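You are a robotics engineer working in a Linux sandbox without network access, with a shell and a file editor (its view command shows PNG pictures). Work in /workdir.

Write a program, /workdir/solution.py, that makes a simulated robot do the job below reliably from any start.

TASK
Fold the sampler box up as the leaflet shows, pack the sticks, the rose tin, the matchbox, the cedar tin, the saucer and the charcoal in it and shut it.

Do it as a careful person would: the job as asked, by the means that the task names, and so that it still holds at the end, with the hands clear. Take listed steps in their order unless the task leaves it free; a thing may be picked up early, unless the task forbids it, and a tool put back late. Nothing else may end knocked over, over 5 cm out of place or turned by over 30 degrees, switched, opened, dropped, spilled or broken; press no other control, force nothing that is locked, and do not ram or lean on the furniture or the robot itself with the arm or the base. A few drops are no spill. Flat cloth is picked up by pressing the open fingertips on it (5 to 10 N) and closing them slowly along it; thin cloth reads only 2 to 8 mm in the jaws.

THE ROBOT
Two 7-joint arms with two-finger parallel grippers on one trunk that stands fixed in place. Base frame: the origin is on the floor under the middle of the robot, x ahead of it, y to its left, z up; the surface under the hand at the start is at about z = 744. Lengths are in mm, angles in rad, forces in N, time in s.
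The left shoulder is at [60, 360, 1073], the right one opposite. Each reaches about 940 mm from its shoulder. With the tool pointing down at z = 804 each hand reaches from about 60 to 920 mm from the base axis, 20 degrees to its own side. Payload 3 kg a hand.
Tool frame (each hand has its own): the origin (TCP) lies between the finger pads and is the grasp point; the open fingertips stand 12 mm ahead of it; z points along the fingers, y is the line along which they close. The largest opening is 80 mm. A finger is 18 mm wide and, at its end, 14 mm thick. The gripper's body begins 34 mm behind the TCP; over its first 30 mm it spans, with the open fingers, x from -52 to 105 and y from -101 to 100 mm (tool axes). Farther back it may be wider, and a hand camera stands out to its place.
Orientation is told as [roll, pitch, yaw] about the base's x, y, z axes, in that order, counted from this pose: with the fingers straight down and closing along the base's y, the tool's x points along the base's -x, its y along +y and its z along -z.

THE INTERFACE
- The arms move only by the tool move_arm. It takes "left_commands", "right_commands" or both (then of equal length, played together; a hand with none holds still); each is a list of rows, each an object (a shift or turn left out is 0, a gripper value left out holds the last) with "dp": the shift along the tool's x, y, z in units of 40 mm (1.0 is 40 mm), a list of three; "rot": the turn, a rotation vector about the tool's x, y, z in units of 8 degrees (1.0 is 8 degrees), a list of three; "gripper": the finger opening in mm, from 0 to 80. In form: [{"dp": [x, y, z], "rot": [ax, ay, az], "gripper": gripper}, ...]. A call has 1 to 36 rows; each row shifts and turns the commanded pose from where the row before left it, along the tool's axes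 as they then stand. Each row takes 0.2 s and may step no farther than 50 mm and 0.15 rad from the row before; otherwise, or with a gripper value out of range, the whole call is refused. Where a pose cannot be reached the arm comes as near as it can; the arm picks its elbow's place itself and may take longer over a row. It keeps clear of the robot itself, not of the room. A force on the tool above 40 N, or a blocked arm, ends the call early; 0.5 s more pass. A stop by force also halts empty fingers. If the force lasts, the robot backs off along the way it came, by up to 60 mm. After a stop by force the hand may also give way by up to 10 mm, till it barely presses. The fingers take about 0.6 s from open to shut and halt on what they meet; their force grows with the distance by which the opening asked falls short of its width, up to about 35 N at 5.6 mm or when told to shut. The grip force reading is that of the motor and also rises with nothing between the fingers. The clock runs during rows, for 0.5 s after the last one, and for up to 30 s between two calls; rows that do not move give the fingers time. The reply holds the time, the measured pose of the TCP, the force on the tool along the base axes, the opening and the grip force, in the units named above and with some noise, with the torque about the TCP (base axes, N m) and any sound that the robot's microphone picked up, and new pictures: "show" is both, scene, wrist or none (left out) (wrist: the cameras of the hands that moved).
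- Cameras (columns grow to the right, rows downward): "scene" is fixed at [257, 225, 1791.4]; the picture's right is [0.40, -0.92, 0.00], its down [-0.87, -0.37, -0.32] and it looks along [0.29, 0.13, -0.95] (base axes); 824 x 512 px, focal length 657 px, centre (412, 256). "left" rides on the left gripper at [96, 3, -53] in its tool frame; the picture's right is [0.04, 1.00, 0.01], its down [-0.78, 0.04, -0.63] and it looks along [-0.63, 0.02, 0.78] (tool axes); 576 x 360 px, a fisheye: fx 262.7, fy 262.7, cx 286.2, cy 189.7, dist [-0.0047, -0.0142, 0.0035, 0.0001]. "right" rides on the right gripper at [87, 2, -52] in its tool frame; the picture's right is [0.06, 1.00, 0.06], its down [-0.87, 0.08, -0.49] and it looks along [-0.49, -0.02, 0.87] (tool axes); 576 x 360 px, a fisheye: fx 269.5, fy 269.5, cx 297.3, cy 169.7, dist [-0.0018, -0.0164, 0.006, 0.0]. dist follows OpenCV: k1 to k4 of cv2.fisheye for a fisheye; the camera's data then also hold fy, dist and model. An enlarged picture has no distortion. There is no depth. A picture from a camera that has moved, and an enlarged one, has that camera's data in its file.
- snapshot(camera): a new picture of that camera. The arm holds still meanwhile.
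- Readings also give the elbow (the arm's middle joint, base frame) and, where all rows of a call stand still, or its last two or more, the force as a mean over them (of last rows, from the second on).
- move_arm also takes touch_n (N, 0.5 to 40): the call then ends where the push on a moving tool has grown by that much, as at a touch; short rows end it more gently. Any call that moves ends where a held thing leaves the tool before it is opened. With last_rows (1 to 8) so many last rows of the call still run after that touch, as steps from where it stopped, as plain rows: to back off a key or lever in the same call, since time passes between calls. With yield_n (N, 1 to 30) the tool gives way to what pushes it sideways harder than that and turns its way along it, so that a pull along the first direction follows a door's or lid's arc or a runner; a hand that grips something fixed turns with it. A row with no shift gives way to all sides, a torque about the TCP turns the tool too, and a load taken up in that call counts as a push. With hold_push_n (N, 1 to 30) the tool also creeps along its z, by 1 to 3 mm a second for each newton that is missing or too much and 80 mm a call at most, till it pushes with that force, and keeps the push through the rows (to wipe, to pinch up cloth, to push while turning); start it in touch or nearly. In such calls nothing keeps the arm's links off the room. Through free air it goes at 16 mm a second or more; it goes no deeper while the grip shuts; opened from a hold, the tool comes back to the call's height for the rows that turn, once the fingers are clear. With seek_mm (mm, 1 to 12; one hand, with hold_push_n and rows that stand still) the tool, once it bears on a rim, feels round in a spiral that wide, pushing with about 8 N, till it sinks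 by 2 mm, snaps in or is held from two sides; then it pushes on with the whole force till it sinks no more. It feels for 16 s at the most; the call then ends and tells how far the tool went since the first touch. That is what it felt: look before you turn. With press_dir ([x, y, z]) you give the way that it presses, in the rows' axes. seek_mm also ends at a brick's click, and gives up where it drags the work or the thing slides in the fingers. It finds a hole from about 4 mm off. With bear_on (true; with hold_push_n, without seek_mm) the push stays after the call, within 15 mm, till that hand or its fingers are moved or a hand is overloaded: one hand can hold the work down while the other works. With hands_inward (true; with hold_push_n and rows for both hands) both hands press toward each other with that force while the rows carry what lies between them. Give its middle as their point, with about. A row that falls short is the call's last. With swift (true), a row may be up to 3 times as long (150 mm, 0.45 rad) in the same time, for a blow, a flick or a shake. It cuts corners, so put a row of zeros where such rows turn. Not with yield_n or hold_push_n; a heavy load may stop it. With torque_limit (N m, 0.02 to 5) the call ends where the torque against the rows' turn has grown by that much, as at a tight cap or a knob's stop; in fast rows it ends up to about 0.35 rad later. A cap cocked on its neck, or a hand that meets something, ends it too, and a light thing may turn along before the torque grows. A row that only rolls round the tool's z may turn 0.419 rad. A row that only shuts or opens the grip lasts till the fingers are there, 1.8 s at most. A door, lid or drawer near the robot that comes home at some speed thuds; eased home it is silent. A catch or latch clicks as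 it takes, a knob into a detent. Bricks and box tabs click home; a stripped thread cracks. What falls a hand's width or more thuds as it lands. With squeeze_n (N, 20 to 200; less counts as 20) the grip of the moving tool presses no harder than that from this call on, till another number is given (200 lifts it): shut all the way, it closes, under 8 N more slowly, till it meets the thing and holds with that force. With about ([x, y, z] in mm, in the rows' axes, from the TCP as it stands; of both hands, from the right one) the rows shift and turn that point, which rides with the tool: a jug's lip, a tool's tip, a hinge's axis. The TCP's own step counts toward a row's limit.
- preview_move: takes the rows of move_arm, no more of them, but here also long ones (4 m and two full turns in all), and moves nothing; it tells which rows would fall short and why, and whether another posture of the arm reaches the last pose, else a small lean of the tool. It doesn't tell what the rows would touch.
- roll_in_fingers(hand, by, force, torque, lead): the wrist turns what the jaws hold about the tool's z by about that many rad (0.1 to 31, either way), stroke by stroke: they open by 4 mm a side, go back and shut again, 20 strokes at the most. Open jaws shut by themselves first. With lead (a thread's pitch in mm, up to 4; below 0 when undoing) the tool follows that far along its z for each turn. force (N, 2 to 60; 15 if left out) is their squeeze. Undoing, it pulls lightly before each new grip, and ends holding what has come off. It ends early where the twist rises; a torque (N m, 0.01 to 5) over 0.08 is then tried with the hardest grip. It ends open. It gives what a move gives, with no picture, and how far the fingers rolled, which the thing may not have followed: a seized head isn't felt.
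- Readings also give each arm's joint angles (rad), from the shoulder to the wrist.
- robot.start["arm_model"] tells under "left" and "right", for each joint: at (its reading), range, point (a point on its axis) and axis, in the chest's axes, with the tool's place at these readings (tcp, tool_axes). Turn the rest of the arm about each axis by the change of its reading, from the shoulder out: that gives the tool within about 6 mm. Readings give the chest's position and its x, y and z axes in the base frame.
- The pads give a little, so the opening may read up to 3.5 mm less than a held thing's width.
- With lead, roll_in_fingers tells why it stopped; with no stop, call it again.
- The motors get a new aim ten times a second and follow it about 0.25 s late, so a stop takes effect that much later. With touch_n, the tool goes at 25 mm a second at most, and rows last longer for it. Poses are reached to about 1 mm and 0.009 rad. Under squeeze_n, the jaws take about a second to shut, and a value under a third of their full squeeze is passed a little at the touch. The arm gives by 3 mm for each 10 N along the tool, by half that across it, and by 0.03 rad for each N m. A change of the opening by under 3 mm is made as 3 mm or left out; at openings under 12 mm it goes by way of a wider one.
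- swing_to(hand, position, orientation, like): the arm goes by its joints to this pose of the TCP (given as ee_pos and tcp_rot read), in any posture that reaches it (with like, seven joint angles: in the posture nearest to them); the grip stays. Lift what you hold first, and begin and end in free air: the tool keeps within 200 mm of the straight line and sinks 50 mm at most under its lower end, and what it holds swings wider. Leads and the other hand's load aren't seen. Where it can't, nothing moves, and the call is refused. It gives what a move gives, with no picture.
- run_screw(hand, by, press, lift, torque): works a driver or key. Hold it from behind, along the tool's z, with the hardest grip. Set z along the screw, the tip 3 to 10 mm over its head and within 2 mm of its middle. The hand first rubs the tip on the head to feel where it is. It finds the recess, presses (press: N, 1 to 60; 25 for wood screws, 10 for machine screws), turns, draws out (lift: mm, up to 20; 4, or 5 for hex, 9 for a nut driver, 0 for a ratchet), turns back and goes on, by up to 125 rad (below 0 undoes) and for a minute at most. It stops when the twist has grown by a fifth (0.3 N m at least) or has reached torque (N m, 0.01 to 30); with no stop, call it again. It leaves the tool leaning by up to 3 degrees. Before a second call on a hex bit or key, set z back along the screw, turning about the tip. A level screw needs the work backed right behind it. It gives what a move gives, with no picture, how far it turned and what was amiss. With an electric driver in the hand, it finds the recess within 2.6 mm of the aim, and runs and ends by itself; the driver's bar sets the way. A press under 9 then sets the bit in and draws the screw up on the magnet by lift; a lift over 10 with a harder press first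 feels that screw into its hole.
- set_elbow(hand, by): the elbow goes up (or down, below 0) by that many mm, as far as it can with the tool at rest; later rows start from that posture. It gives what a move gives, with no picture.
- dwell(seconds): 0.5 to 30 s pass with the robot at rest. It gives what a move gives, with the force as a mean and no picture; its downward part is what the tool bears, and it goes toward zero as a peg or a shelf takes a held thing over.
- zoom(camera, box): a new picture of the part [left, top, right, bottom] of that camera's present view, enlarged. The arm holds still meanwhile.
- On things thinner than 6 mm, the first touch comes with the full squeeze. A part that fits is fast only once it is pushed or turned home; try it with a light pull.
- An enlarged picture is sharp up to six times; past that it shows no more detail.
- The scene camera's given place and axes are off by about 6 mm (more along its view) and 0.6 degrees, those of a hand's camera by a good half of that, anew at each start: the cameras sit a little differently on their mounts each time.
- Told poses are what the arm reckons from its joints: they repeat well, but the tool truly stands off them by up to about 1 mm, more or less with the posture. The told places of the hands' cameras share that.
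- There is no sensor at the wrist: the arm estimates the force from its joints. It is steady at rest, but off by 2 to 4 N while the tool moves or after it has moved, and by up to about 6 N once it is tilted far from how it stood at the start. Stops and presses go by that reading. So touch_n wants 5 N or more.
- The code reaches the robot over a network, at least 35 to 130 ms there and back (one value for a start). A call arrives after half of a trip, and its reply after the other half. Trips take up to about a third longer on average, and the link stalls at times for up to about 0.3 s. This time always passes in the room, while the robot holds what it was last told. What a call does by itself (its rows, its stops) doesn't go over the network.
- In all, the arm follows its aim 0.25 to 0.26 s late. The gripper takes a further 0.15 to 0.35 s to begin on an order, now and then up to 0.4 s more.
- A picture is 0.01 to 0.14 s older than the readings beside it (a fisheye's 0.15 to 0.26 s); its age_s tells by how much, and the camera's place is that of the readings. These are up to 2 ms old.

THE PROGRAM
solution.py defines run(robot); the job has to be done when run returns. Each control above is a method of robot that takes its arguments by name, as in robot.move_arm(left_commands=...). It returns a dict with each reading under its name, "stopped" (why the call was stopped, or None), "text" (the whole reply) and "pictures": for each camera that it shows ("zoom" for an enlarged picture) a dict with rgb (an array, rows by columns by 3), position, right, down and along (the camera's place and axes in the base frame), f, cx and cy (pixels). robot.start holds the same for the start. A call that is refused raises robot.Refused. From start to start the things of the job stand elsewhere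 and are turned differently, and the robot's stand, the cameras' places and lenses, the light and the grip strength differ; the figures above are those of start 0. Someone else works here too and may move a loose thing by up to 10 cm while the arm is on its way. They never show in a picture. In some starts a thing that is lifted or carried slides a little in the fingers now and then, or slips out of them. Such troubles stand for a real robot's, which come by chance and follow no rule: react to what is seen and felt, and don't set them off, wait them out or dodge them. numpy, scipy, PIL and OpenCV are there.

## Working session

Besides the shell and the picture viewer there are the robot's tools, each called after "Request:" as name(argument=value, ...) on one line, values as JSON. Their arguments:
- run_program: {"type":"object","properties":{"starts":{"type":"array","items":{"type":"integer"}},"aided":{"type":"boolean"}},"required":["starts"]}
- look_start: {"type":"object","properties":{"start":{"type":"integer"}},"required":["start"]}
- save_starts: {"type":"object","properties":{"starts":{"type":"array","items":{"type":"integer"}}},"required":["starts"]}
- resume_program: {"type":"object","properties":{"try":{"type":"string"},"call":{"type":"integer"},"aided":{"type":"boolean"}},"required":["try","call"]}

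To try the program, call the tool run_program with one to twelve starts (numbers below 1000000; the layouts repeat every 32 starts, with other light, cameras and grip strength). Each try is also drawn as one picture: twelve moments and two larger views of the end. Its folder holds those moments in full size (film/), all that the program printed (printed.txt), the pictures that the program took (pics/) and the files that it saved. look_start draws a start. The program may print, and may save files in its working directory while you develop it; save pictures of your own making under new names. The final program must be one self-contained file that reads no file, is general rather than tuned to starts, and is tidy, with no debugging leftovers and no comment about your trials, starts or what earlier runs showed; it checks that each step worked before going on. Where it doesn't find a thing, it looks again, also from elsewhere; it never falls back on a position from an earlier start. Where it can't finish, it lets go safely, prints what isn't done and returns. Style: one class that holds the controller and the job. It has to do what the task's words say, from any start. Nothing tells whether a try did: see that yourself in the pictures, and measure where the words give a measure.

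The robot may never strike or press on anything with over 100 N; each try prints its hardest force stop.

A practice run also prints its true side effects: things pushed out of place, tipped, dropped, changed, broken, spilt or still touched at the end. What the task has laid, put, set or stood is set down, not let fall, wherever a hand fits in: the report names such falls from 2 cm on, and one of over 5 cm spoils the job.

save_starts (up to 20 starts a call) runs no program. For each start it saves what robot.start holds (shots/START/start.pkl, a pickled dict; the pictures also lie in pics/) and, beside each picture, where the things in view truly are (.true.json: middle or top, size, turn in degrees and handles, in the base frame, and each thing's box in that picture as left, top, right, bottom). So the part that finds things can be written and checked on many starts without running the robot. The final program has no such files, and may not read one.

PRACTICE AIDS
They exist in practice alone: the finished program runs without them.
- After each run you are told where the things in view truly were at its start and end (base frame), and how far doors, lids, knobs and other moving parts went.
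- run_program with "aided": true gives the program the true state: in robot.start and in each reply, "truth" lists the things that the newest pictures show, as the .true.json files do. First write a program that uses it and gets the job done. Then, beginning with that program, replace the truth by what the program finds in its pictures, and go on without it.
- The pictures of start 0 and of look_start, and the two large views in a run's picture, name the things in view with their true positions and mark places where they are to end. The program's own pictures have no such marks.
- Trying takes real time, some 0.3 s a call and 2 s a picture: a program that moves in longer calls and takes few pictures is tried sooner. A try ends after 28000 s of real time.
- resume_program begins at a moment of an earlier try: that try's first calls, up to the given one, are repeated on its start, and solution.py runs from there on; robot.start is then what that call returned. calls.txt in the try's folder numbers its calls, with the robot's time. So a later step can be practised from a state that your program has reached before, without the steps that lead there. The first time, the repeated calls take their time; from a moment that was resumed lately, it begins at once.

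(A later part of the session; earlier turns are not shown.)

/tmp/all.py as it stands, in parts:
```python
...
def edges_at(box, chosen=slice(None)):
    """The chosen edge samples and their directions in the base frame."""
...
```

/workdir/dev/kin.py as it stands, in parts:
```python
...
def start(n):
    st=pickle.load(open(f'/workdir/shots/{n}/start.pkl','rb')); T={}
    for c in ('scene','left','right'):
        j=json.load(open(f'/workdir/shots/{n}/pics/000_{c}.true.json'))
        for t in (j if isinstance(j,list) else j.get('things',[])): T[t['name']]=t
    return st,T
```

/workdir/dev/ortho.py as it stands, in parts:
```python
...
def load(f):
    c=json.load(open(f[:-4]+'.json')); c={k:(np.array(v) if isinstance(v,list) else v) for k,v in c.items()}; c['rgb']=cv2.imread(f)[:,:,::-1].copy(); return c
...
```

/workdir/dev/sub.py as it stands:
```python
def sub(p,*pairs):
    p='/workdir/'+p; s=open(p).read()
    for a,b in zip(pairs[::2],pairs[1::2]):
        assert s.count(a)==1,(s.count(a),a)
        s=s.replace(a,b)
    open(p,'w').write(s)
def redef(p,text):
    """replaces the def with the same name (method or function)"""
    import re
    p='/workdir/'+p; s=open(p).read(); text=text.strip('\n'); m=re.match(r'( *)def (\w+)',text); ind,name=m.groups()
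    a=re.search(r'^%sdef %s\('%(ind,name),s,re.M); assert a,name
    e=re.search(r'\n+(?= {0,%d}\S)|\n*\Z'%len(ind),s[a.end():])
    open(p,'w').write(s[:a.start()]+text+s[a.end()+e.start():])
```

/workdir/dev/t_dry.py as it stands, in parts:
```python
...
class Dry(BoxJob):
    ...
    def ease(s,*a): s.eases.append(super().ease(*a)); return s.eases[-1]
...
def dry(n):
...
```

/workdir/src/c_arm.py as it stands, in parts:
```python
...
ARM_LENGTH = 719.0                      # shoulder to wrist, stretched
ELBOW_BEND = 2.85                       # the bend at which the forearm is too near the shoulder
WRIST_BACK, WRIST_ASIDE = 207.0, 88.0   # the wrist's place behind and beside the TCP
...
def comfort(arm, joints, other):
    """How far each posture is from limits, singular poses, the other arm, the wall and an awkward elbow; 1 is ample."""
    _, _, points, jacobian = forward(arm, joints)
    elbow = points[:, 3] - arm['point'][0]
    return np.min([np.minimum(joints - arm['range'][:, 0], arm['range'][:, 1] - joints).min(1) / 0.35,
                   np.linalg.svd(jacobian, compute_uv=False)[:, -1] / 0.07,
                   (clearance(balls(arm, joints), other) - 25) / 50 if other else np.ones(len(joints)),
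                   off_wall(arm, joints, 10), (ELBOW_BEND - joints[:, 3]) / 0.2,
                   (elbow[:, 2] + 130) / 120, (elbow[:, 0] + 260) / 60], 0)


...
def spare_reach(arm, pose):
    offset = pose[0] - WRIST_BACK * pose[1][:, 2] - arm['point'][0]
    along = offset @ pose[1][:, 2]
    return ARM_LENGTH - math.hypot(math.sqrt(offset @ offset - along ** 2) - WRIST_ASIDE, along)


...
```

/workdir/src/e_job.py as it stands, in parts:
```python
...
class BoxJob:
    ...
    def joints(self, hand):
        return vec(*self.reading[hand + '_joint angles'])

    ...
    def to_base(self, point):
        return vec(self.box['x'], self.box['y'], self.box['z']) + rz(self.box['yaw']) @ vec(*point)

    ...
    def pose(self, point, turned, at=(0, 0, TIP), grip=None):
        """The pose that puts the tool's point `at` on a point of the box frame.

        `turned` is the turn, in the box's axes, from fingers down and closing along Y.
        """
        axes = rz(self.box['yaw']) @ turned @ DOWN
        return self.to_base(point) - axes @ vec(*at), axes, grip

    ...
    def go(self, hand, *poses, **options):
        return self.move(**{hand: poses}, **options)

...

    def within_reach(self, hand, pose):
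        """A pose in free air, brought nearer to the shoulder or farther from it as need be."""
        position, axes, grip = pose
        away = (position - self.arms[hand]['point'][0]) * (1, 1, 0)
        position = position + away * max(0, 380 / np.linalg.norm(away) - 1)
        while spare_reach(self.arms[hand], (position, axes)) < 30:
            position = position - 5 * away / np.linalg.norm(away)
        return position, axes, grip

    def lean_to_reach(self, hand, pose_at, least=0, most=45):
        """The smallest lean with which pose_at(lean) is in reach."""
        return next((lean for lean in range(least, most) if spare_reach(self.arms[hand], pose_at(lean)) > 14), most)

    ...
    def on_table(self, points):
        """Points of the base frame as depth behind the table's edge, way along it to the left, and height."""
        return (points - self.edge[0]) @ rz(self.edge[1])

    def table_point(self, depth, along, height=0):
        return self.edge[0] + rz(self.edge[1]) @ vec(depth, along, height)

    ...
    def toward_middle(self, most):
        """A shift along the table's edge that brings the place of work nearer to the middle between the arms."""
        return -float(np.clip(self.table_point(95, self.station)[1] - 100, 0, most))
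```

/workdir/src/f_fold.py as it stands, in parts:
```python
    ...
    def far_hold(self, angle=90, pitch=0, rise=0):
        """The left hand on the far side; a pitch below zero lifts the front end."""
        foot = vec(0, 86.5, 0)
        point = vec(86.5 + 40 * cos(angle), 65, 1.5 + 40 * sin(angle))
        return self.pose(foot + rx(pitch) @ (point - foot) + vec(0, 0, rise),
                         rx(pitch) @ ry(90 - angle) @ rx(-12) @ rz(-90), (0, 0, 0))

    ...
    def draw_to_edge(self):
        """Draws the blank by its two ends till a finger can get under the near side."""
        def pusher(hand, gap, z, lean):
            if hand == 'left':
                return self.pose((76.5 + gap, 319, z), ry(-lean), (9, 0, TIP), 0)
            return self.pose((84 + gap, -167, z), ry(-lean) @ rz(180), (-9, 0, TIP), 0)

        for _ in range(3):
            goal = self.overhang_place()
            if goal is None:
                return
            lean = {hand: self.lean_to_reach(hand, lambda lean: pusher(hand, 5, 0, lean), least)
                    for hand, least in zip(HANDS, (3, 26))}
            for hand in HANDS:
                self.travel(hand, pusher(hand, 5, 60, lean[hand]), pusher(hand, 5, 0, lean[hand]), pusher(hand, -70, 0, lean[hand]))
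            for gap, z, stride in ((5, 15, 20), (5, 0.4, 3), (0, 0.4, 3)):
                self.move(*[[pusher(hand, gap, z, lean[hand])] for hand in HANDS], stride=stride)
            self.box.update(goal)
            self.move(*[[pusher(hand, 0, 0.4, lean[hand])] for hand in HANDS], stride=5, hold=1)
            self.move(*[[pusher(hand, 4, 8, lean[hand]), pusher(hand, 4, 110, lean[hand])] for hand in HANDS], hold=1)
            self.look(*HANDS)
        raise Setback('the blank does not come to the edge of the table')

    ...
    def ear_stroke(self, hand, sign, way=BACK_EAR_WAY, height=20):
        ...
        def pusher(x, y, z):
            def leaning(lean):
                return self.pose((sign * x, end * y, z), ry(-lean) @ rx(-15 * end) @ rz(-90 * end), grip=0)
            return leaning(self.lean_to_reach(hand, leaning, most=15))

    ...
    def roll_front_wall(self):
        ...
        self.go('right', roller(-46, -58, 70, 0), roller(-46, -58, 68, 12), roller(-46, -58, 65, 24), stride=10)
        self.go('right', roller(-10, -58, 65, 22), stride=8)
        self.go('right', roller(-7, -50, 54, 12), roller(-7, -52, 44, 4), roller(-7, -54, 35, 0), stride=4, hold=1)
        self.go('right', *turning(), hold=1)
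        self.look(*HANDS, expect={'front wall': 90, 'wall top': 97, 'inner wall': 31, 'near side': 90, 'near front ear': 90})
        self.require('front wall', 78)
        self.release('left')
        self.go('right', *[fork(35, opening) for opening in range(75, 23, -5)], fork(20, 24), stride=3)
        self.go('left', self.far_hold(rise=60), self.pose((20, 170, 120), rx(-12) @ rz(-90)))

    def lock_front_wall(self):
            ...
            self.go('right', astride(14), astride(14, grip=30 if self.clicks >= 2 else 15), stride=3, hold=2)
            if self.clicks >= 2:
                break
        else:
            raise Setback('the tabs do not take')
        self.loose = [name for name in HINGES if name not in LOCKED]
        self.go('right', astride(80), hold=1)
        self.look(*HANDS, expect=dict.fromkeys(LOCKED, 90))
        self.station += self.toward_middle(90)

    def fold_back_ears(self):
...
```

```bash
cd /workdir; cat src/h_main.py dev/hook.py dev/build; cat dev/lg dev/sm; cat /tmp/dry.txt | cut -c1-250
```

```text
    # ----- The whole job ----------------------------------------------------------------------

    def let_go(self):
        """Sets down what the hands hold and lifts them clear."""
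        for hand in sorted(HANDS, key=lambda hand: (bool(self.holds[hand]), self.force(hand)[2])):
            if self.holds[hand]:
                height = self.aim[hand][0][2] - self.holds[hand][1]
                if height > 1 and self.opening(hand) > 1.2:
                    self.touch(hand, raised(self.aim[hand], -height), 7, 2)
                self.release(hand, 6 if self.carries(hand) else 40)
            if self.box and self.aim[hand][0][2] < self.box['z'] + 200:
                self.go(hand, backed(self.aim[hand], 45), stride=8)

    def attempt(self, name, step, tries=5):
        """Does a step; after a setback it lets go, looks at the box afresh and tries again."""
        for count in range(tries):
            try:
                if count:
                    self.let_go()
                if count and self.leaflet is not None:
                    self.review()
                step()
                return True
            except (Setback, self.robot.Refused) as setback:
                self.report(name, setback)
        return False

    def report(self, name, setback):
        print(f'{name}: {setback}')

    def steps(self):
        return {
            'find the blank': self.survey,
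            'clear space': self.clear_space,
            'raise the near side': self.raise_near_side,
            'raise the far side': self.raise_far_side,
            'fold the front ears': self.fold_front_ears,
            'roll the front wall': self.roll_front_wall,
            'lock the front wall': self.lock_front_wall,
            'fold the back ears': self.fold_back_ears,
            'raise the back wall': self.raise_back_wall,
            'lay the lid flat': self.lay_lid_flat,
            'fold the far wing': partial(self.stand_up, 'far wing', True),
            'fold the near wing': partial(self.stand_up, 'near wing', True),
            'fold the flap': partial(self.stand_up, 'flap', False),
            'set the box ready': self.set_for_packing,
            **{f'pack the {name}': partial(self.pack, name) for name in THINGS},
            'shut the lid': self.shut_lid,
        }

    def work(self):
        steps = self.steps()
        for name in list(steps):
            if not self.attempt(name, steps[name]):
                print('Not done: ' + ', '.join(steps) + '.')
                with suppress(Setback, self.robot.Refused):
                    self.let_go()
                return
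            del steps[name]


def run(robot):
    BoxJob(robot).work()


# ---- dev only ----
import pickle, time, traceback, sys
np.set_printoptions(suppress=True, precision=1, linewidth=200)
STATE=None; STOP=None; MAXFAIL=3
TN={'near side':'left side','far side':'right side','near front ear':'left front ear','far front ear':'right front ear','near back ear':'left back ear','far back ear':'right back ear','near wing':'left lid wing','far wing':'right lid wing','flap':'lid flap'}
SH={n:''.join(w[0] for w in n.split()).upper() if ' ' in n else n for n in HINGES}; SH['far wing']='FWg'; SH['near wing']='NWg'
f1=lambda v:'['+' '.join('%.1f'%x for x in v)+']'
f0=lambda v:'['+' '.join('%.0f'%x for x in v)+']'
class Counted:
    def __init__(s,robot,n): s._r=robot; s.n=n; s.start=robot.start; s.Refused=robot.Refused; s.truth={}; s.seen=set(); s.take(robot.start); s.log=open('log.txt','w')
    def p(s,*a): print(*a,file=s.log,flush=True)
    def take(s,r):
        for t in r.get('truth') or []: s.truth[t['name']]=t; s.seen.add(t['name'])
    def __getattr__(s,k):
        f=getattr(s._r,k)
        def g(**kw):
            s.n+=1
            pre=s.__dict__.get('last',s.start)
            try: r=f(**kw)
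            except s.Refused as e: s.p('  ! refused',k,str(e)[:200]); raise
            s.take(r)
            if 'left_joint angles' in r: s.last=r
            if k=='move_arm' and 'arms' in s.__dict__ and not r['stopped']:
                for h in HANDS:
                    rows=kw.get(h+'_commands')
                    if not rows: continue
                    arm=s.arms[h]; q=vec(*pre[h+'_joint angles'])[None]; p,R=[a[0] for a in forward(arm,q)[:2]]
                    for row in rows:
                        p=p+R@vec(*row['dp'])*40; R=R@rotation(np.radians(8*vec(*row['rot'])))
                        if any(row['dp']) or any(row['rot']): q=solve(arm,q,(p,R),2)[0]
                    if abs(q[0]-r[h+'_joint angles']).max()>0.12: s.p('  ! DRIFT #%d'%s.n,h[0],pre[h+'_joint angles'],'pred',q[0].round(2).tolist(),'got',r[h+'_joint angles'])
            if k in ('move_arm','swing_to'):
                extra=[l for l in r['text'].split('\n') if not l.startswith(('time','left_','right_','chest','left joints','right joints','stops so far','stopped in'))]
                if extra: s.p('  ! #%d'%s.n,str(extra)[:260])
            return r
        return g
class Dev(BoxJob):
    def p(s,*a): s.robot.p(*a)
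    def where(s):
        f=sys._getframe(2)
        while f.f_code.co_name in ('go','grip','move','travel','touch','release','close_on'): f=f.f_back
        return '%s:%d'%(f.f_code.co_name[:14],f.f_lineno-f.f_code.co_firstlineno)
    def hand(s,h):
        p,R=s.measured(h); return '%s%s F%s w%.1f'%(h[0],f0(s.to_box(p+R[:,2]*12)),f0(rz(-s.box['yaw'])@s.force(h)),s.opening(h))
    def move(s,left=(),right=(),**k):
        try: return super().move(left,right,**k)
        finally: s.p('    m #%d'%s.robot.n,s.where(),*[s.hand(h) for h,w in zip(HANDS,(left,right)) if w or np.linalg.norm(s.force(h))>7],'c%.0f'%clearance(*[balls(s.arms[h],s.joints(h)[None]) for h in HANDS])[0])
    def travel(s,h,*a,**k):
        super().travel(h,*a,**k); s.p('    m #%d travel'%s.robot.n,s.hand(h),f1(s.reading[h+'_joint angles']),f0(s.reading[h+'_elbow']))
    def view(s,name,picture=None):
        v=super().view(name,picture); s.robot.views=getattr(s.robot,'__dict__').get('views',[])+[v]; return v
    def note(s,tag,extra=''):
        T=s.robot.truth; seen=s.robot.seen; o=[]
        if 'sampler box' in seen:
            t=T['sampler box']; o.append('err%s y%.1f'%(f1(s.to_box(vec(*t['centre']))-(0,0,1.5)),t['yaw']-s.box['yaw'])+(' TILT%d'%t['tilt'] if t['tilt'] else ''))
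        for n in HINGES:
            k='sampler box '+TN.get(n,n); t=T[k]['now'] if k in seen else None
            shown=s.robot.__dict__.setdefault('shown',{}); old=shown.get(n,(0,0)); cur=(s.box[n],old[1] if t is None else t)
            if max(abs(cur[0]-old[0]),abs(cur[1]-old[1]))>2.5: shown[n]=cur; o.append('%s=%.0f'%(SH[n],s.box[n])+('' if t is not None and abs(t-s.box[n])<1.6 else '?' if t is None else '(%.0f)'%t))
        s.p('  L #%d'%s.robot.n,tag,extra,*o)
        V=s.robot.__dict__.get('views',[]); ims=[]
        for v in V:
            cam=corrected(v,s.errors[v['name']]); im=v['rgb'].copy(); ids,px,nr,kind=expected_edges(cam,s.box,v['blockers']); off=seek_edges(v,px,nr,kind,np.full(len(px),4.))
            for p,o_ in zip(px,off): cv2.circle(im,tuple(np.int32(p*16).tolist()),14,(0,255,0) if abs(o_)<3 else (0,80,255),-1,shift=4)
            cv2.putText(im,'%d %s'%(s.robot.n,tag),(4,14),0,.5,(255,255,0),1); ims.append(cv2.resize(im,(576,360)))
        if ims: cv2.imwrite('fit%03d.jpg'%s.robot.n,np.hstack(ims[-4:])[:,:,::-1])
        if V: pickle.dump(dict(views=[{k:x for k,x in v.items() if k not in ('materials','brightness')} for v in V],box=s.box,before=getattr(s,'before',None),errors=s.errors,edge=s.edge,truth={k:T[k] for k in seen}),open('look%03d.pkl'%s.robot.n,'wb'))
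        s.robot.views=[]; s.robot.seen=set()
    def look(s,*hands,**k):
        s.robot.seen=set(); s.robot.views=[]; b=dict(s.box); s.before=(b,k); r=super().look(*hands,**k)
        s.note(s.where(),'%.2f mv%s'%(r,f0([*(rz(-b['yaw'])@vec(s.box['x']-b['x'],s.box['y']-b['y'],0))[:2],s.box['yaw']-b['yaw']]))); return r
    def terr(s,t):
        T=s.robot.truth.get(t['name'])
        if not T or t['name'] not in s.robot.seen: return t['name'][:3]+'?'
        return t['name'][:3]+f1(rz(-s.box['yaw'])@(vec(*T['centre'])-t['foot']-(0,0,t['size'][2]/2)))+('' if is_round(t) else 'y%.0f'%wrap(T['yaw']-t['yaw'],180))+(' TILT%d'%T['tilt'] if T['tilt'] else '')
    def keep(s,kind,**k):
        V=s.robot.__dict__.get('views',[])
        if V: pickle.dump(dict(view={a:x for a,x in s.cameras(V[-1:])[0].items() if a not in ('materials','brightness')},box=s.box,truth={a:s.robot.truth[a] for a in s.robot.seen},**k),open('%s%03d.pkl'%(kind,s.robot.n),'wb'))
        s.robot.views=[]; s.robot.seen=set()
    def spot_things(s,names):
        try: super().spot_things(names)
        finally: s.p('  S #%d'%s.robot.n,*[s.terr(s.things[n]) for n in names if n in s.things]); s.keep('spot')
    def look_at(s,h,seen):
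        s.robot.seen=set(); t=seen
        try: t=super().look_at(h,seen); return t
        finally: s.p('  A #%d'%s.robot.n,h[0],s.terr(t),'mv%.0f'%np.linalg.norm(t['foot']-seen['foot'])); s.keep('at',seen=seen,thing=t)
    def close_on(s,h,*a,**k):
        super().close_on(h,*a,**k); s.took=s.measured(h)
    def slide_in_hand(s,h,taken):
        s.robot.seen=set(); o=super().slide_in_hand(h,taken); t=taken[1]; p,R=s.measured(h); Q=R@s.took[1].T
        held=dict(t,foot=p+Q@(t['foot']-s.took[0]),yaw=t['yaw']+np.degrees(rotvec(Q)[2]))
        s.p('  H #%d'%s.robot.n,f1(rz(-s.box['yaw'])@o),s.terr(dict(held,foot=held['foot']+o)),'w%.1f'%s.opening(h)); s.keep('held',thing=held,pose=s.measured(h)); return o
    def report(s,name,e):
        print(name,e); s.p('!! SETBACK',str(e)[:150],[(f.name,f.lineno) for f in traceback.extract_tb(e.__traceback__)[1:] if f.lineno<Counted.take.__code__.co_firstlineno][:4])
        if s.box: s.peek('setback',*HANDS,'scene')
        s.fails=getattr(s,'fails',0)+1
        if s.fails>MAXFAIL: raise RuntimeError('dev stop')
    def pack(s,n):
        super().pack(n); s.robot.seen=set(); s.view(min(HANDS,key=lambda h:np.linalg.norm(s.to_box(s.aim[h][0])))); s.p('  P #%d'%s.robot.n,*[s.terr(s.things[k]) for k in (s.packed if len(s.packed)==6 else [n])]); s.keep('packed',things=s.things)
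    def survey(s):
        super().survey(); s.note('survey','edge %.0f skew %.1f leaf %.0f'%(s.from_edge(),s.box['yaw']-s.edge[1],s.leaflet)+('(%s)'%f0(s.on_table(vec(*s.robot.truth['box leaflet']['centre']))[:2]-(0,210)) if 'box leaflet' in s.robot.truth else ''))
def run(robot):
    st=pickle.loads(STATE) if STATE else None
    robot=Counted(robot,st['n'] if st else 0); states={}
    if st: job=Dev.__new__(Dev); job.__dict__.update(st['job']); job.robot=robot; job.reading=robot.start; job.arms['right']['wall'],=job.walls()[1]
    else: job=Dev(robot)
    t0=time.time(); robot.arms=job.arms; job.__dict__.setdefault('clicks',0); job.__dict__.setdefault('loose',[n for n in HINGES if n not in LOCKED])
    try:
        for k,(name,step) in enumerate(job.steps().items()):
            key=name.replace(' the ',' ').replace(' ','_')
            if st and key!=st['next'] and not states: continue
            if k and (states or not st): job.reading=robot.dwell(seconds=0.5)
            states[robot.n]=pickle.dumps(dict(n=robot.n,next=key,job={a:b for a,b in job.__dict__.items() if a not in ('robot','reading')}))
            robot.p('==',key,'MARK',robot.n,'%.0fs'%(time.time()-t0))
            if key==STOP: break
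            if not job.attempt(name,step): raise RuntimeError('gave up')
        else:
            job.reading=robot.dwell(seconds=0.5); robot.p('== END MARK',robot.n,'%.0fs'%(time.time()-t0))
            states[robot.n]=pickle.dumps(dict(n=robot.n,next=None,job={a:b for a,b in job.__dict__.items() if a not in ('robot','reading')}))
    except Exception as e:
        robot.p('!! FAIL',repr(e),[(f.name,f.lineno) for f in traceback.extract_tb(e.__traceback__)[1:]])
        for h in HANDS: robot.p('  ! q',h,job.reading[h+'_joint angles'])
        robot.views=[]; robot.seen=set(); [job.view(n) for n in (*HANDS,'scene')]; job.note('fail')
    finally: pickle.dump(states,open('states.pkl','wb'))
def peek(s,tag,*cams):
    s.robot.seen=set(); s.robot.views=[]; [s.view(c) for c in cams or HANDS]; s.note(tag)
Dev.peek=peek
#!/bin/bash
# build [final] | build [TRY CALL [NEXTSTEP]] ; env STOP=step, X=extra.py
cd /workdir
if [ "$1" = final ]; then cat src/*.py > solution.py; else cat src/*.py dev/hook.py $X > solution.py
[ -n "$MF" ] && echo "MAXFAIL=$MF" >> solution.py
[ -n "$STOP" ] && echo "STOP='$STOP'" >> solution.py
[ -n "$2" ] && python3 -c "
import pickle
s=pickle.loads(pickle.load(open('runs/$1/states.pkl','rb'))[$2])
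if '$3': s['next']='$3'
print('STATE=',repr(pickle.dumps(s)))" >> solution.py; fi
python3 -m py_compile solution.py
#!/bin/bash
# lg [N last runs] : short logs ; env M=1 shows moves, FROM=step, T=tail lines
cd /workdir; for D in $(ls -d runs/* | tail -${1:-1}); do echo "#### $D"; sed -n "/${FROM:-==}/,\$p" $D/log.txt | ( [ -n "$M" ] && cat || grep -v '^    m' ) | cut -c1-${CUT:-230} | tail -${T:-200}; tail -3 $D/printed.txt | cut -c1-200; done
#!/bin/bash
# sm N : one summary per run (setbacks with the step they came in)
cd /workdir; for D in $(ls -d runs/* | tail -${1:-1}); do echo "## $D $(grep '^==' $D/log.txt | tail -1)"; awk '/^==/{s=$2" "$4} /^!!|leant|struck/{print "  " s, $0}' $D/log.txt | sed 's/; the commanded pose is now the measured one//; s/!! SETBACK//' | cut -c1-${CUT:-200}; done
0 189s ro,sa,95.,75. FAIL fold the back ears there is no place for the box that both arms reach [1428, 1436] ront wall:bendl-12 ront wall:bendl-12
1 534s ch,95..........,st,ro,ma,ce,ce,sa,ch
2 541s ce,95...,170,95..,190..,st,ro,ma,ce,sa,ch,ch  far side:elbow-1
```

```bash
cd /workdir; while pgrep -f t_dry.py >/dev/null; do sleep 5; done; cat /tmp/dry.txt | cut -c1-220; cat dev/t_dry.py
```

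```text
0 189s ro,sa,95.,75. FAIL fold the back ears there is no place for the box that both arms reach [1428, 1436] ront wall:bendl-12 ront wall:bendl-12
1 534s ch,95..........,st,ro,ma,ce,ce,sa,ch
2 541s ce,95...,170,95..,190..,st,ro,ma,ce,sa,ch,ch  far side:elbow-1
3 572s 75/-8,75/-24,75,145,170,95,120.,170/-8,170.,st,ro,ma,ce,ce,sa,sa,ch,ch near side:bendr-0 near side:platr-6  far side:bendr-2 ront ears:bendr-2 cedar tin:bendr-5 he saucer:bendr-5
4 577s sa,ch,95..........,st,ro,ro,ma,ce,ce,sa,ch
5 556s ce,95..........,st,ro,ro,ma,ma,ce,sa,ch
6 500s 95,145,95.....,120..,st,ro,ma,ce,sa,ch cedar tin:bendr-1
7 579s st,sa,ch,95..........,st,ro,ma,ma,ce,sa,ch  far side:elbow-1
8 537s ro,ce,95,120,95.....,120..,st,ro,ma,ce,sa,ch
9 517s ma,95,120/-8,95.....,120..,st,ro,ma,ce,sa,ch :bendr-5  far side:elbow-1 ront ears:bendr-1
10 18s  FAIL raise the near side the right arm has no posture for the next move [1249, 999] :bendr-0
11 584s st,ce,95..........,st,ro,ro,ma,ce,sa,sa,ch
12 537s ro,95..........,st,ro,ma,ce,sa,ch,ch near side:clear-5
13 500s 95,145,95.,170,95,120.,170/-8,170.,st,ro,ma,ce,sa,ch
14 536s ch,95..........,st,ro,ma,ce,ce,sa,ch  far side:elbow-1
15 537s sa,ch,95,145,95.....,145..,st,ro,ma,ce,sa,ch :bendr-6
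16 539s ch,95,120,95.....,145..,st,ro,ma,ma,ce,sa,ch
17 518s st,95...,145,95..,170..,st,ro,ma,ce,sa,ch  far side:elbow-1
18 167s ma,95,145,95. FAIL fold the back ears there is no place for the box that both arms reach [1428, 1436] ront wall:bendl-8 ront wall:bendl-8
19 522s ma,95,145,95,120.,95.....,st,ro,ma,ce,sa,ch near side:bendr-0 ront ears:bendr-0
20 539s ma,ce,95,120,95.,120,95..,145..,st,ro,ma,ce,sa,ch
21 519s 95..........,st,ro,ma,ce,sa,ch,ch :bendr-2  far side:elbow-1
22 592s Lch,95...,170,95,145,120,170/-8,170.,Lst,Lro,ro,Lma,Lma,Lce,Lsa,Lch,Lch :wall-8 near wing:bendl-5
23 543s ma,95...,170,95..,190..,st,ro,ma,ce,ce,sa,ch  far side:elbow-2
24 563s ma,sa,95,120,95.,145,95..,170..,st,ro,ma,ce,sa,ch,ch near side:leafr-5
25 146s 95,75/-24,75. FAIL fold the back ears there is no place for the box that both arms reach [1428, 1436] ront wall:bendl-7 ront wall:bendl-7
26 296s ce,ch,95,145,95.,170,95,145,120 FAIL fold the near wing there is no place for the box that both arms reach [1506, 1436] ear space:bendr-9 near side:bendr-0 back ears:bendl-5
27 518s ro,95,145,95........,st,ro,ma,ce,sa,ch :bendr-6 he sticks:bendr-1
28 520s sa,95...,170,95,120.,170/-8,170.,st,ro,ma,ce,sa,ch :bendl-0
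29 515s ma,95..........,st,ro,ma,ce,sa,ch
30 523s 95,120,95.,170,95..,170,145,75,st,ro,ma,ma,ce,sa,ch  far side:elbow-1  rose tin:bendr-2
31 516s 95.......,145..,st,ro,ma,ce,ce,sa,ch
# kinematic dry run of the job on all layouts
from load import *
import traceback,os
os.makedirs('/tmp/dry',exist_ok=True)
ED=pickle.load(open('/workdir/dev/edges.pkl','rb'))
class Fake:
    class Refused(Exception): pass
    def __init__(s,st):
        s.start=st; s.A={h:arm_of(st,h) for h in HANDS}; s.q={h:s.A[h]['at'][None].copy() for h in HANDS}; s.w={h:80 for h in HANDS}
        s.cmd={h:tuple(x[0] for x in forward(s.A[h],s.q[h])[:2]) for h in HANDS}; s.worst={}; s.tag=''; s.t=0
    def note(s,k,v):
        if v<s.worst.get((s.tag,k),1e9): s.worst[s.tag,k]=v
    def check(s):
        B={h:balls(s.A[h],s.q[h]) for h in HANDS}; s.note('clear',clearance(B['left'],B['right'])[0]-40)
        for h in HANDS:
            q=s.q[h][0]; s.note('lim'+h[0],(np.minimum(q-s.A[h]['range'][:,0],s.A[h]['range'][:,1]-q).min()-.1)*100)
            s.note('bend'+h[0],(2.79-q[3])*100); s.note('wall',off_wall(s.A[h],s.q[h])[0]*30+10); p,R=s.cmd[h]; C=np.array([(x,y,z) for x,y,z in ((30,100,-34),(-30,100,-34),(30,-100,-34),(-30,-100,-34),(-52,0,-36),(112,0,-48),(0,100,-100),(0,-100,-100))])@R.T+p
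            X=(C-s.e[0])@rz(s.e[1])[:,0]; Y=(C-s.e[0])@rz(s.e[1])[:,1]; Z=C[:,2]-s.e[0][2]
            s.note('leaf'+h[0],np.where((Y>s.leaf-4)&(Z<270),(316+.65*Z-X)*.84-5,99).min()); s.note('plat'+h[0],np.hypot(np.maximum(C[:,0]-165,0),np.maximum(C[:,2]-740,0)).min()-10)
    def reply(s,stopped=None):
        r=dict(stopped=stopped,text='')
        for h in HANDS:
            p,R=(x[0] for x in forward(s.A[h],s.q[h])[:2])
            r.update({h+'_ee_pos':p,h+'_tcp_rot':Rotation.from_matrix(R@DOWN).as_euler('xyz'),h+'_wrist_force':(0,0,0),h+'_grip_width':s.w[h],h+'_joint angles':s.q[h][0]})
        return r
    def move_arm(s,**k):
        rows={h:k[h+'_commands'] for h in HANDS if h+'_commands' in k}; s.t+=.6
        for rr in zip(*rows.values()):
            s.t+=.2
            for h,r in zip(rows,rr):
                p,R=s.cmd[h]; s.cmd[h]=(p+R@vec(*r['dp'])*40,R@rotation(np.radians(vec(*r['rot'])*8))); s.w[h]=r['gripper']
                q,m=solve(s.A[h],s.q[h],s.cmd[h],3); s.note('jump'+h[0],(.6-abs(q-s.q[h]).max())*100); s.q[h]=q
            s.check()
        return s.reply()
    def swing_to(s,hand,position,orientation,like):
        s.q[hand]=np.array([like]); s.cmd[hand]=(vec(*position),Rotation.from_euler('xyz',orientation).as_matrix()@DOWN); s.check(); s.t+=2; return s.reply()
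    def set_elbow(s,hand,by):
        s.note('elbow',s.worst.get((s.tag,'elbow'),0)-1); A=s.A[hand]; z=lambda q:forward(A,q)[2][0,3,2]; z0=z(s.q[hand])
        for _ in range(60):
            q=s.q[hand]; n=np.linalg.svd(forward(A,q)[3][0])[2][-1]*.03; q2=max([solve(A,q+k*n,s.cmd[hand],2)[0] for k in (1,-1)],key=z)
            if z(q2)<z(q)+.01 or z(q)>z0+by: break
            s.q[hand]=q2
        return s.reply()
    def dwell(s,seconds): return s.reply()
_gp=good_postures; _cf=comfort; LAST={}
def comfort(arm,joints,other):
    _,_,pt,J=forward(arm,joints); e=pt[:,3]-arm['point'][0]
    LAST['t'].append(np.array([np.minimum(joints-arm['range'][:,0],arm['range'][:,1]-joints).min(1),np.linalg.svd(J,compute_uv=False)[:,-1],clearance(balls(arm,joints),other) if other else 99+0*e[:,0],off_wall(arm,joints)*30+20,e[:,2],LAST['m'][:len(e)]*-1 if len(LAST['m'])==len(e) else 0*e[:,0]])); LAST['q']=joints
    c=_cf(arm,joints,other); LAST['c'].append(c+100*LAST['t'][-1][5]); return c
_so=solve
def solve(*a): r=_so(*a); LAST['m']=r[1]; return r
def good_postures(arm,now,poses,*a):
    LAST.update(t=[],c=[]); r=_gp(arm,now,poses,*a)
    if not r and a and os.environ.get('V'):
        if not LAST['t']: print('   no IK, spare',[round(spare_reach(arm,p)) for p in poses])
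        else: c=np.array(LAST['c']); k=c.min(0).argmax(); print('   lim,sv,clear,wall,ez,miss',np.array(LAST['t'])[:,:,k].min(0).round(3).tolist(),'at',c[:,k].argmin(),'of',len(c),LAST['q'][k],[round(spare_reach(arm,p)) for p in poses])
    return r
import load; load.comfort=comfort; load.solve=solve; load.good_postures=good_postures
class Dry(BoxJob):
    def spot_things(s,names):
        s.park('left'); mid=(s.leaflet-TABLE_END+s.station-150)/2; s.travel('right',s.within_reach('right',(s.table_point(260,mid,290),rz(s.edge[1])@DOWN,None)))
    def look_at(s,h,seen): s.notes.append(h[0].upper()*(h=='left')+seen['name'][:2]); return seen
    def slide_in_hand(s,*a): return np.zeros(3)
    def view(s,*a): return None
    def cameras(s,v): return v
    def tilted_point(s,*a,**k): return 135.5,50,25
    def close_on(s,h,name,*a,**k): s.grip(h,0); s.holds[h]=name,0
    def touch(s,h,pose,force=8,stride=4): s.go(h,pose,stride=stride); s.clicks+=2*(force>25); return stride<2
    def reach_for(s,thing,places,upright):
        s.eases=[]; r=super().reach_for(thing,places,upright)
        if not r and os.environ.get('V'): g=s.grasps(thing,upright); print('   ',thing['name'],upright,s.on_table(thing['foot']).round()-(0,s.leaflet,0),len(places),len(g),[(a[0][0],*a[1:3]) for a in g[:6]],np.round(s.eases[:12],2).tolist())
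        return r
    eases=[]
    def ease(s,*a): s.eases.append(super().ease(*a)); return s.eases[-1]
    def require(s,*a): pass
    def best_place(s,t):
        b=super().best_place(t); d=s.on_table(vec(b['x'],b['y'],0))[0]; k=b['yaw']-s.edge[1]; n='%.0f'%d+('/%.0f'%k if abs(k)>1 else '')
        s.notes.append('.' if n==getattr(s,'ln',0) else n); s.ln=n; return b
    def look(s,*h,expect=None,**k): s.box.update(expect or {}); return 1
def dry(n):
    st,T=shot(n); f=Fake(st); j=Dry(f); j.box=truebox(T); j.edge=f.e=(ED[n][0]+7*rz(ED[n][1])[:,0],ED[n][1]); o=[]; j.notes=[]
    j.things={k:dict(name=k,size=THINGS[k][0],yaw=T[k]['yaw'],foot=vec(*T[k]['centre'][:2],j.box['z'])) for k in THINGS}; j.edge[0][2]=j.box['z']
    j.leaflet=f.leaf=find_leaflet([mkview(st['pictures'][c],c,j.box) for c in HANDS],j.edge); j.arms['right']['wall'],=j.walls()[1]; f.A=j.arms; j.station=j.on_table(j.to_base((0,0,0)))[1]; j.station+=j.toward_middle(50)
    for h,y,sg in (('left',200,-1),('right',-130,1)): j.travel(h,j.within_reach(h,j.pose((0,y,100),rz(sg*90))))
    go=False
    for f.tag,step in list(j.steps().items())[1:]:
        if f.tag.startswith('pack') and not j.things: j.things=kept
        kept=dict(j.things)
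        if os.environ.get('FROM') and not go:
            if f.tag!=os.environ['FROM']: continue
            go=True; a,b=pickle.load(open('/tmp/dry/%d %s'%(n,f.tag),'rb')); j.__dict__.update(a); f.__dict__.update(b); j.notes=[]; f.worst={}; kept=dict(j.things)
        pickle.dump(({k:v for k,v in j.__dict__.items() if k!='robot'},{k:v for k,v in f.__dict__.items() if k!='start'}),open('/tmp/dry/%d %s'%(n,f.tag),'wb'))
        if f.tag==os.environ.get('TO'): break
        if f.tag.startswith(os.environ.get('SKIP','#')): continue
        try: step()
        except Setback as e: o.append('FAIL %s %s %s'%(f.tag,e,[x.lineno for x in traceback.extract_tb(e.__traceback__)[1:3]])); break
    return '%d %.0fs '%(n,f.t)+' '.join([','.join(j.notes).replace(',.','.')]+o+['%s:%s%.0f'%(a[-9:],b,v) for (a,b),v in f.worst.items() if v<0])
if __name__=='__main__':
    from multiprocessing import Pool
    for l in Pool(2).imap(dry,[int(a) for a in sys.argv[1:]] or range(32)): print(l,flush=True)
```

```bash
cd /workdir; cat > dev/t_place.py <<'E'
from t_dry import *
import t_dry
def bp(s,tasks):
    now=s.box
    for skew in (0,-8,-16,8):
        row=[]
        for depth in (55,75,95,120,145,170,190):
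            x,y,_=s.table_point(depth,s.station); s.box=dict(now,x=x,y=y,yaw=s.edge[1]+skew)
            ok=s.on_table(edges_at(s.box)[0])[:,0].max()<LEAFLET_FOOT-15
            row.append('%d:'%depth+('/'.join('%.2f'%s.ease(h,p) for h,p in tasks()) if ok else '-'))
        print(skew,*row)
    s.box=now; print('box',s.to_base((0,0,0)).round(),'edge yaw',round(s.edge[1]),'station',round(s.station))
_b=Dry.best_place
def best_place(s,t):
    try: return _b(s,t)
    except Setback: bp(s,t); raise
Dry.best_place=best_place
for n in sys.argv[1:]: print(dry(int(n)))
E
cd dev; OMP_NUM_THREADS=1 python3 t_place.py 0 18 25 26
```

```text
0 55:0.00/1.00 75:0.00/1.00 95:0.00/1.00 120:0.00/1.00 145:0.00/0.67 170:0.08/0.00 190:-
-8 55:0.00/1.00 75:0.00/1.00 95:0.00/1.00 120:0.00/1.00 145:- 170:- 190:-
-16 55:0.00/1.00 75:0.00/1.00 95:0.00/1.00 120:- 145:- 170:- 190:-
8 55:0.00/1.00 75:0.00/1.00 95:0.00/1.00 120:0.00/1.00 145:0.00/0.00 170:0.00/0.00 190:0.23/0.00
box [446. 318. 744.] edge yaw 35 station -140
0 189s ro,sa,95.,75. FAIL fold the back ears there is no place for the box that both arms reach [1428, 1436] ront wall:bendl-12 ront wall:bendl-12
0 55:0.00/1.00 75:0.00/1.00 95:0.00/1.00 120:0.00/1.00 145:0.00/1.00 170:0.00/1.00 190:-
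-8 55:0.00/1.00 75:0.00/1.00 95:0.00/1.00 120:0.00/1.00 145:- 170:- 190:-
-16 55:0.00/1.00 75:0.00/1.00 95:0.00/1.00 120:- 145:- 170:- 190:-
8 55:0.00/1.00 75:0.00/1.00 95:0.00/1.00 120:0.00/1.00 145:0.00/1.00 170:0.00/1.00 190:0.00/1.00
box [406.  96. 747.] edge yaw 11 station 0
18 167s ma,95,145,95. FAIL fold the back ears there is no place for the box that both arms reach [1428, 1436] ront wall:bendl-8 ront wall:bendl-8
0 55:0.00/1.00 75:0.00/1.00 95:0.00/1.00 120:0.00/1.00 145:0.00/1.00 170:0.00/1.00 190:-
-8 55:0.00/1.00 75:0.00/1.00 95:0.00/1.00 120:0.00/1.00 145:- 170:- 190:-
-16 55:0.00/1.00 75:0.00/1.00 95:0.00/1.00 120:- 145:- 170:- 190:-
8 55:0.00/1.00 75:0.00/1.00 95:0.00/1.00 120:0.00/1.00 145:0.00/1.00 170:0.00/1.00 190:0.00/1.00
box [371.  83. 743.] edge yaw 2 station 0
25 146s 95,75/-24,75. FAIL fold the back ears there is no place for the box that both arms reach [1428, 1436] ront wall:bendl-7 ront wall:bendl-7
0 55:0.00/1.00 75:0.00/1.00 95:0.00/1.00 120:0.00/1.00 145:0.00/1.00 170:0.00/1.00 190:0.00/1.00
-8 55:0.00/1.00 75:0.00/1.00 95:0.00/1.00 120:0.00/1.00 145:0.00/1.00 170:0.00/1.00 190:-
-16 55:0.00/1.00 75:0.00/0.99 95:0.00/1.00 120:0.00/1.00 145:- 170:- 190:-
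8 55:0.00/1.00 75:0.00/1.00 95:0.00/1.00 120:0.00/1.00 145:0.00/1.00 170:0.00/1.00 190:0.00/1.00
box [415.  40. 747.] edge yaw 2 station 0
26 296s ce,ch,95,145,95.,170,95,145,120 FAIL fold the near wing there is no place for the box that both arms reach [1506, 1436] ear space:bendr-9 near side:bendr-0 back ears:bendl-5
```

```bash
cd /workdir; python3 - <<'E'
import glob,re
for d in sorted(glob.glob('runs/08[12]*')):
    step=''
    for l in open(d+'/log.txt'):
        if l.startswith('=='): step=l.split()[1]
        if 'travel' in l:
            m=re.findall(r'\[([^\]]*)\]',l)
            try: q=[float(x) for x in m[2].split()]
            except: continue
            if len(q)==7 and q[3]>=2.75: print(d[5:],step,l.split()[1],l.split()[3][0],q)
E
python3 -c "
import pickle
s=pickle.load(open('/workdir/shots/0/start.pkl','rb'))
print(s['arm_model']['left']['range'])"
```

```text
081_start13 find_blank #1 l [1.1, -0.2, -0.9, 2.8, -0.4, 0.6, 0.6]
081_start13 fold_front_ears #142 r [-0.6, 0.4, 1.1, 2.8, -0.7, 0.1, -0.5]
081_start13 fold_back_ears #212 l [1.9, -0.7, -1.8, 2.8, -1.3, 0.4, -0.3]
081_start22 find_blank #1 l [0.7, -0.4, -1.1, 2.8, -0.6, 0.7, 0.9]
081_start3 find_blank #1 l [1.1, -0.2, -0.7, 2.8, -0.2, 0.5, 0.6]
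081_start3 find_blank #2 r [1.8, -0.3, -1.1, 2.8, -0.5, 0.6, 1.2]
081_start3 raise_near_side #54 r [1.8, -0.2, -0.8, 2.8, -1.1, 0.5, 0.5]
081_start3 fold_front_ears #91 r [-0.1, 0.3, 1.1, 2.8, -1.7, 0.2, 1.6]
081_start3 roll_front_wall #110 r [-1.0, 0.4, 1.1, 2.8, -0.8, 0.1, -0.6]
081_start3 fold_back_ears #162 l [2.0, -0.8, -1.9, 2.8, -1.4, 0.5, -0.4]
081_start3 pack_sticks #289 r [-0.7, 0.0, 0.7, 2.8, -0.1, 0.3, -0.8]
081_start3 pack_cedar_tin #356 r [-0.6, -0.1, 1.0, 2.9, -0.2, 0.7, -0.5]
081_start3 pack_saucer #397 r [-0.5, -0.1, 1.0, 2.9, 0.1, 0.7, -0.3]
081_start3 pack_saucer #415 r [-1.1, 0.3, 1.4, 2.8, -0.8, 0.5, -0.8]
081_start8 fold_front_ears #134 r [-0.8, 0.4, 1.1, 2.8, -0.7, 0.2, -0.7]
082_start10 find_blank #2 r [1.4, -0.2, -0.8, 2.8, -0.3, 0.6, 1.1]
082_start10 raise_near_side #43 r [1.7, -0.3, -0.9, 2.9, -1.2, 0.6, 0.5]
082_start10 fold_front_ears #82 r [2.2, 0.1, -0.6, 2.8, 1.7, -0.1, -1.2]
082_start10 roll_front_wall #101 r [1.4, -0.1, -0.9, 2.9, 0.9, 0.2, -1.9]
082_start10 fold_back_ears #153 l [2.1, -0.9, -1.8, 2.8, -1.4, 0.6, -0.2]
082_start10 pack_matchbox #319 r [-0.9, -0.2, 0.9, 2.8, 0.6, 0.8, -2.8]
082_start10 pack_saucer #409 r [-1.0, -0.2, 0.9, 2.8, -0.0, 0.8, -0.3]
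082_start2 find_blank #1 l [0.8, -0.3, -0.8, 2.8, -0.4, 0.6, 0.7]
082_start2 fold_back_ears #185 l [1.8, -0.7, -1.8, 2.8, -1.2, 0.4, -0.4]
082_start22 raise_near_side #61 l [-1.4, -0.1, 0.6, 2.8, 0.2, 0.4, -0.2]
082_start6 fold_front_ears #94 r [-0.9, 0.5, 1.2, 2.8, -1.4, 0.2, 0.2]
082_start6 pack_cedar_tin #355 r [-0.9, -0.1, 0.4, 2.9, 0.1, 0.3, -1.4]
082_start9 raise_near_side #55 r [0.2, -0.1, 0.4, 2.8, -0.9, 0.2, -0.0]
082_start9 fold_front_ears #117 r [0.4, 0.0, 0.4, 2.8, 1.1, 0.2, -1.8]
[[-2.86234, 2.86234], [-1.72788, 1.72788], [-2.86234, 2.86234], [0.10472, 3.03687], [-2.86234, 2.86234], [-0.57596, 3.12414], [-3.64774, 2.07694]]
```

```bash
cd /workdir; M=1 FROM=fold_back_ears CUT=260 T=1000 bash -c 'sed -n "/fold_back_ears/,\$p" runs/082_start0/log.txt | cut -c1-300 | head -30'; echo; grep -n -B6 -A6 '#266' runs/082_start9/log.txt | cut -c1-300
```

```text
== fold_back_ears MARK 186 337s
    m #187 pinch:4 r[-1 -83 88] F[-1 -1 0] w30.2 c184
    m #188 travel r[-0 -83 88] F[-1 1 2] w30.2 [0.3 1.1 0.9 1.3 -0.9 1.1 -2.4] [325 -196 1170]
    m #189 pinch:5 r[-0 -83 61] F[-1 -0 -0] w33.1 c195
    m #190 pinch:6 r[-0 -83 26] F[1 1 1] w33.1 c187
    m #191 pinch:8 r[-0 -83 26] F[1 1 1] w9.4 c188
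    m #192 shift_tray:7 r[-0 -83 26] F[1 1 1] w9.1 c188
    m #193 shift_tray:9 r[-0 -83 26] F[-0 1 0] w9.1 c232
    m #194 shift_tray:10 r[0 -83 26] F[-3 -0 9] w9.1 c231
  L #196 shift_tray:11 0.84 mv[1 1 0] err[-0.6 0.1 -0.8] y-0.0 IW=90(108)
  ! refused swing_to it found no way there; nothing moved
  ! refused swing_to it found no way there; nothing moved
  ! refused swing_to it found no way there; nothing moved
  ! refused swing_to it found no way there; nothing moved
  ! refused swing_to it found no way there; nothing moved
  ! refused swing_to it found no way there; nothing moved
!! SETBACK the left arm has no posture for the next move [('fold_back_ears', 1426), ('sweep_ear', 1321), ('travel', 995)]
  L #205 setback  err[-0.6 0.1 -0.8] y-0.0
    m #206 let_go:9 l[-83 249 164] F[-1 -1 0] w27.8 r[-1 -84 26] F[-2 1 8] w9.4 c238
    m #207 let_go:7 r[-1 -84 26] F[0 0 0] w49.2 c237
    m #208 let_go:9 r[-2 -84 66] F[-1 -1 0] w49.2 c241
    m #209 review:5 l[-82 249 258] F[-4 -2 1] w27.8 c244
    m #210 travel l[-5 227 269] F[-2 -2 0] w27.8 [0.8 -0.9 -1.0 2.6 -0.8 1.3 -0.7] [-38 580 1293]
    m #211 review:5 r[-2 -84 258] F[-1 -0 1] w49.2 c201
    m #212 travel r[-20 -110 270] F[-1 -0 -1] w49.2 [0.1 1.0 1.3 1.2 -1.0 1.5 -0.9] [336 -253 1211]
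    m #213 review:6 l[-6 227 270] F[-2 -3 1] w79.9 r[-20 -110 270] F[-1 -0 -1] w79.9 c238
  L #215 review:7 0.90 mv[-1 -1 -0] err[-0.0 0.9 0.2] y0.2
    m #216 travel r[-0 -83 88] F[-0 -1 1] w79.9 [0.3 1.2 0.9 1.2 -0.9 1.2 -2.5] [338 -206 1149]
    m #217 pinch:5 r[-0 -83 61] F[-0 -0 0] w32.6 c227
    m #218 pinch:6 r[0 -83 26] F[-1 -0 1] w32.6 c237

219-== fold_near_wing MARK 259 521s
220-    m #260 shift_tray:7 r[-0 -83 26] F[1 -0 1] w9.4 c243
221-    m #261 shift_tray:9 r[1 -83 26] F[1 -1 2] w9.4 c240
222-    m #262 shift_tray:10 r[0 -83 24] F[-0 -2 8] w9.4 c241
223-  L #264 shift_tray:11 0.90 mv[1 -1 0] err[-1.4 0.8 -0.1] y-0.4
224-    m #265 travel l[-82 228 110] F[-0 -1 2] w35.3 [-1.4 1.0 1.6 2.7 -1.3 1.0 -0.5] [196 601 1246]
225:    m #266 stand_up:22 l[-97 228 91] F[-2 -0 1] w79.4 r[0 -86 26] F[-0 -1 2] w9.4 c309
226-    m #267 stand_up:23 l[-96 228 23] F[-0 -1 2] w79.4 c307
227-    m #268 stand_up:24 l[-68 228 23] F[-1 -3 1] w79.4 c298
228-    m #269 stand_up:25 r[1 -83 24] F[-0 -6 14] w9.4 c281
229-    m #270 stand_up:26 l[-68 229 6] F[-4 -1 7] w79.4 r[1 -83 23] F[-1 -4 13] w9.4 c191
230-    m #271 stand_up:29 l[-70 230 7] F[2 -5 7] w69.6 r[1 -83 23] F[-1 -4 14] w9.4 c191
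231-!! SETBACK the left hand fell short [('stand_up', 1514), ('go', 937), ('move', 913)]
```

```bash
cd /workdir; dev/py <<'E'
from sub import *
sub('src/c_arm.py','ELBOW_BEND = 2.85 ','ELBOW_BEND = 2.95 ','(ELBOW_BEND - joints[:, 3]) / 0.2,','(ELBOW_BEND - joints[:, 3]) / 0.3,')
redef('src/e_job.py','''    def within_reach(self, hand, pose):
        """A pose in free air, brought nearer to the shoulder or farther from it as need be."""
        away = (pose[0] - self.arms[hand]['point'][0]) * (1, 1, 0)
        poses = [(pose[0] + shift * away / np.linalg.norm(away), *pose[1:]) for shift in sorted(range(-500, 300, 5), key=abs)]
        return next((pose for pose in poses if 30 < spare_reach(self.arms[hand], pose) < 395), pose)
''')
redef('src/e_job.py','''    def lean_to_reach(self, hand, pose_at, leans):
        """The smallest of the leans that brings pose_at(lean) in easy reach, or else nearest to it."""
        return min(leans, key=lambda lean: (max(abs(spare_reach(self.arms[hand], pose_at(lean)) - 207), 193), abs(lean)))
''')
sub('src/f_fold.py',"lambda lean: pusher(hand, 5, 0, lean), least)","lambda lean: pusher(hand, 5, 0, lean), range(least, 46))",
"self.lean_to_reach(hand, leaning, most=15)","self.lean_to_reach(hand, leaning, range(-15, 16))",
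"self.go('left', self.far_hold(rise=60), self.pose((20, 170, 120), rx(-12) @ rz(-90)))","self.go('left', self.far_hold(rise=60), self.within_reach('left', self.pose((20, 170, 120), rx(-12) @ rz(-90))))",
"""        self.station += self.toward_middle(90)
""","""        self.stations = [self.station + self.toward_middle(90), self.station - 90]
""")
E
grep -n "station" src/*.py
```

```text
src/e_job.py:31:        self.station = None                     # the box's place of work, along that edge
src/e_job.py:330:        self.station = self.on_table(self.to_base((0, 0, 0)))[1]
src/e_job.py:331:        self.station += self.toward_middle(50)
src/e_job.py:335:        return -float(np.clip(self.table_point(95, self.station)[1] - 100, 0, most))
src/f_fold.py:28:                x, y, _ = self.table_point(depth, self.station)
src/f_fold.py:270:        self.stations = [self.station + self.toward_middle(90), self.station - 90]
src/g_pack.py:6:        return ((depth > 0) & (depth < TABLE_DEPTH - 10) & (along > self.leaflet - TABLE_END) & (along < self.station + 350)
src/g_pack.py:15:        middle = (self.leaflet - TABLE_END + self.station - 150) / 2
src/g_pack.py:191:        limit = min(self.station - 228, *[self.on_table(self.to_base(corner))[1] - 15
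src/g_pack.py:210:            nearer = self.carry(name, lambda thing: self.free_places(thing, self.station - 170), False)
```

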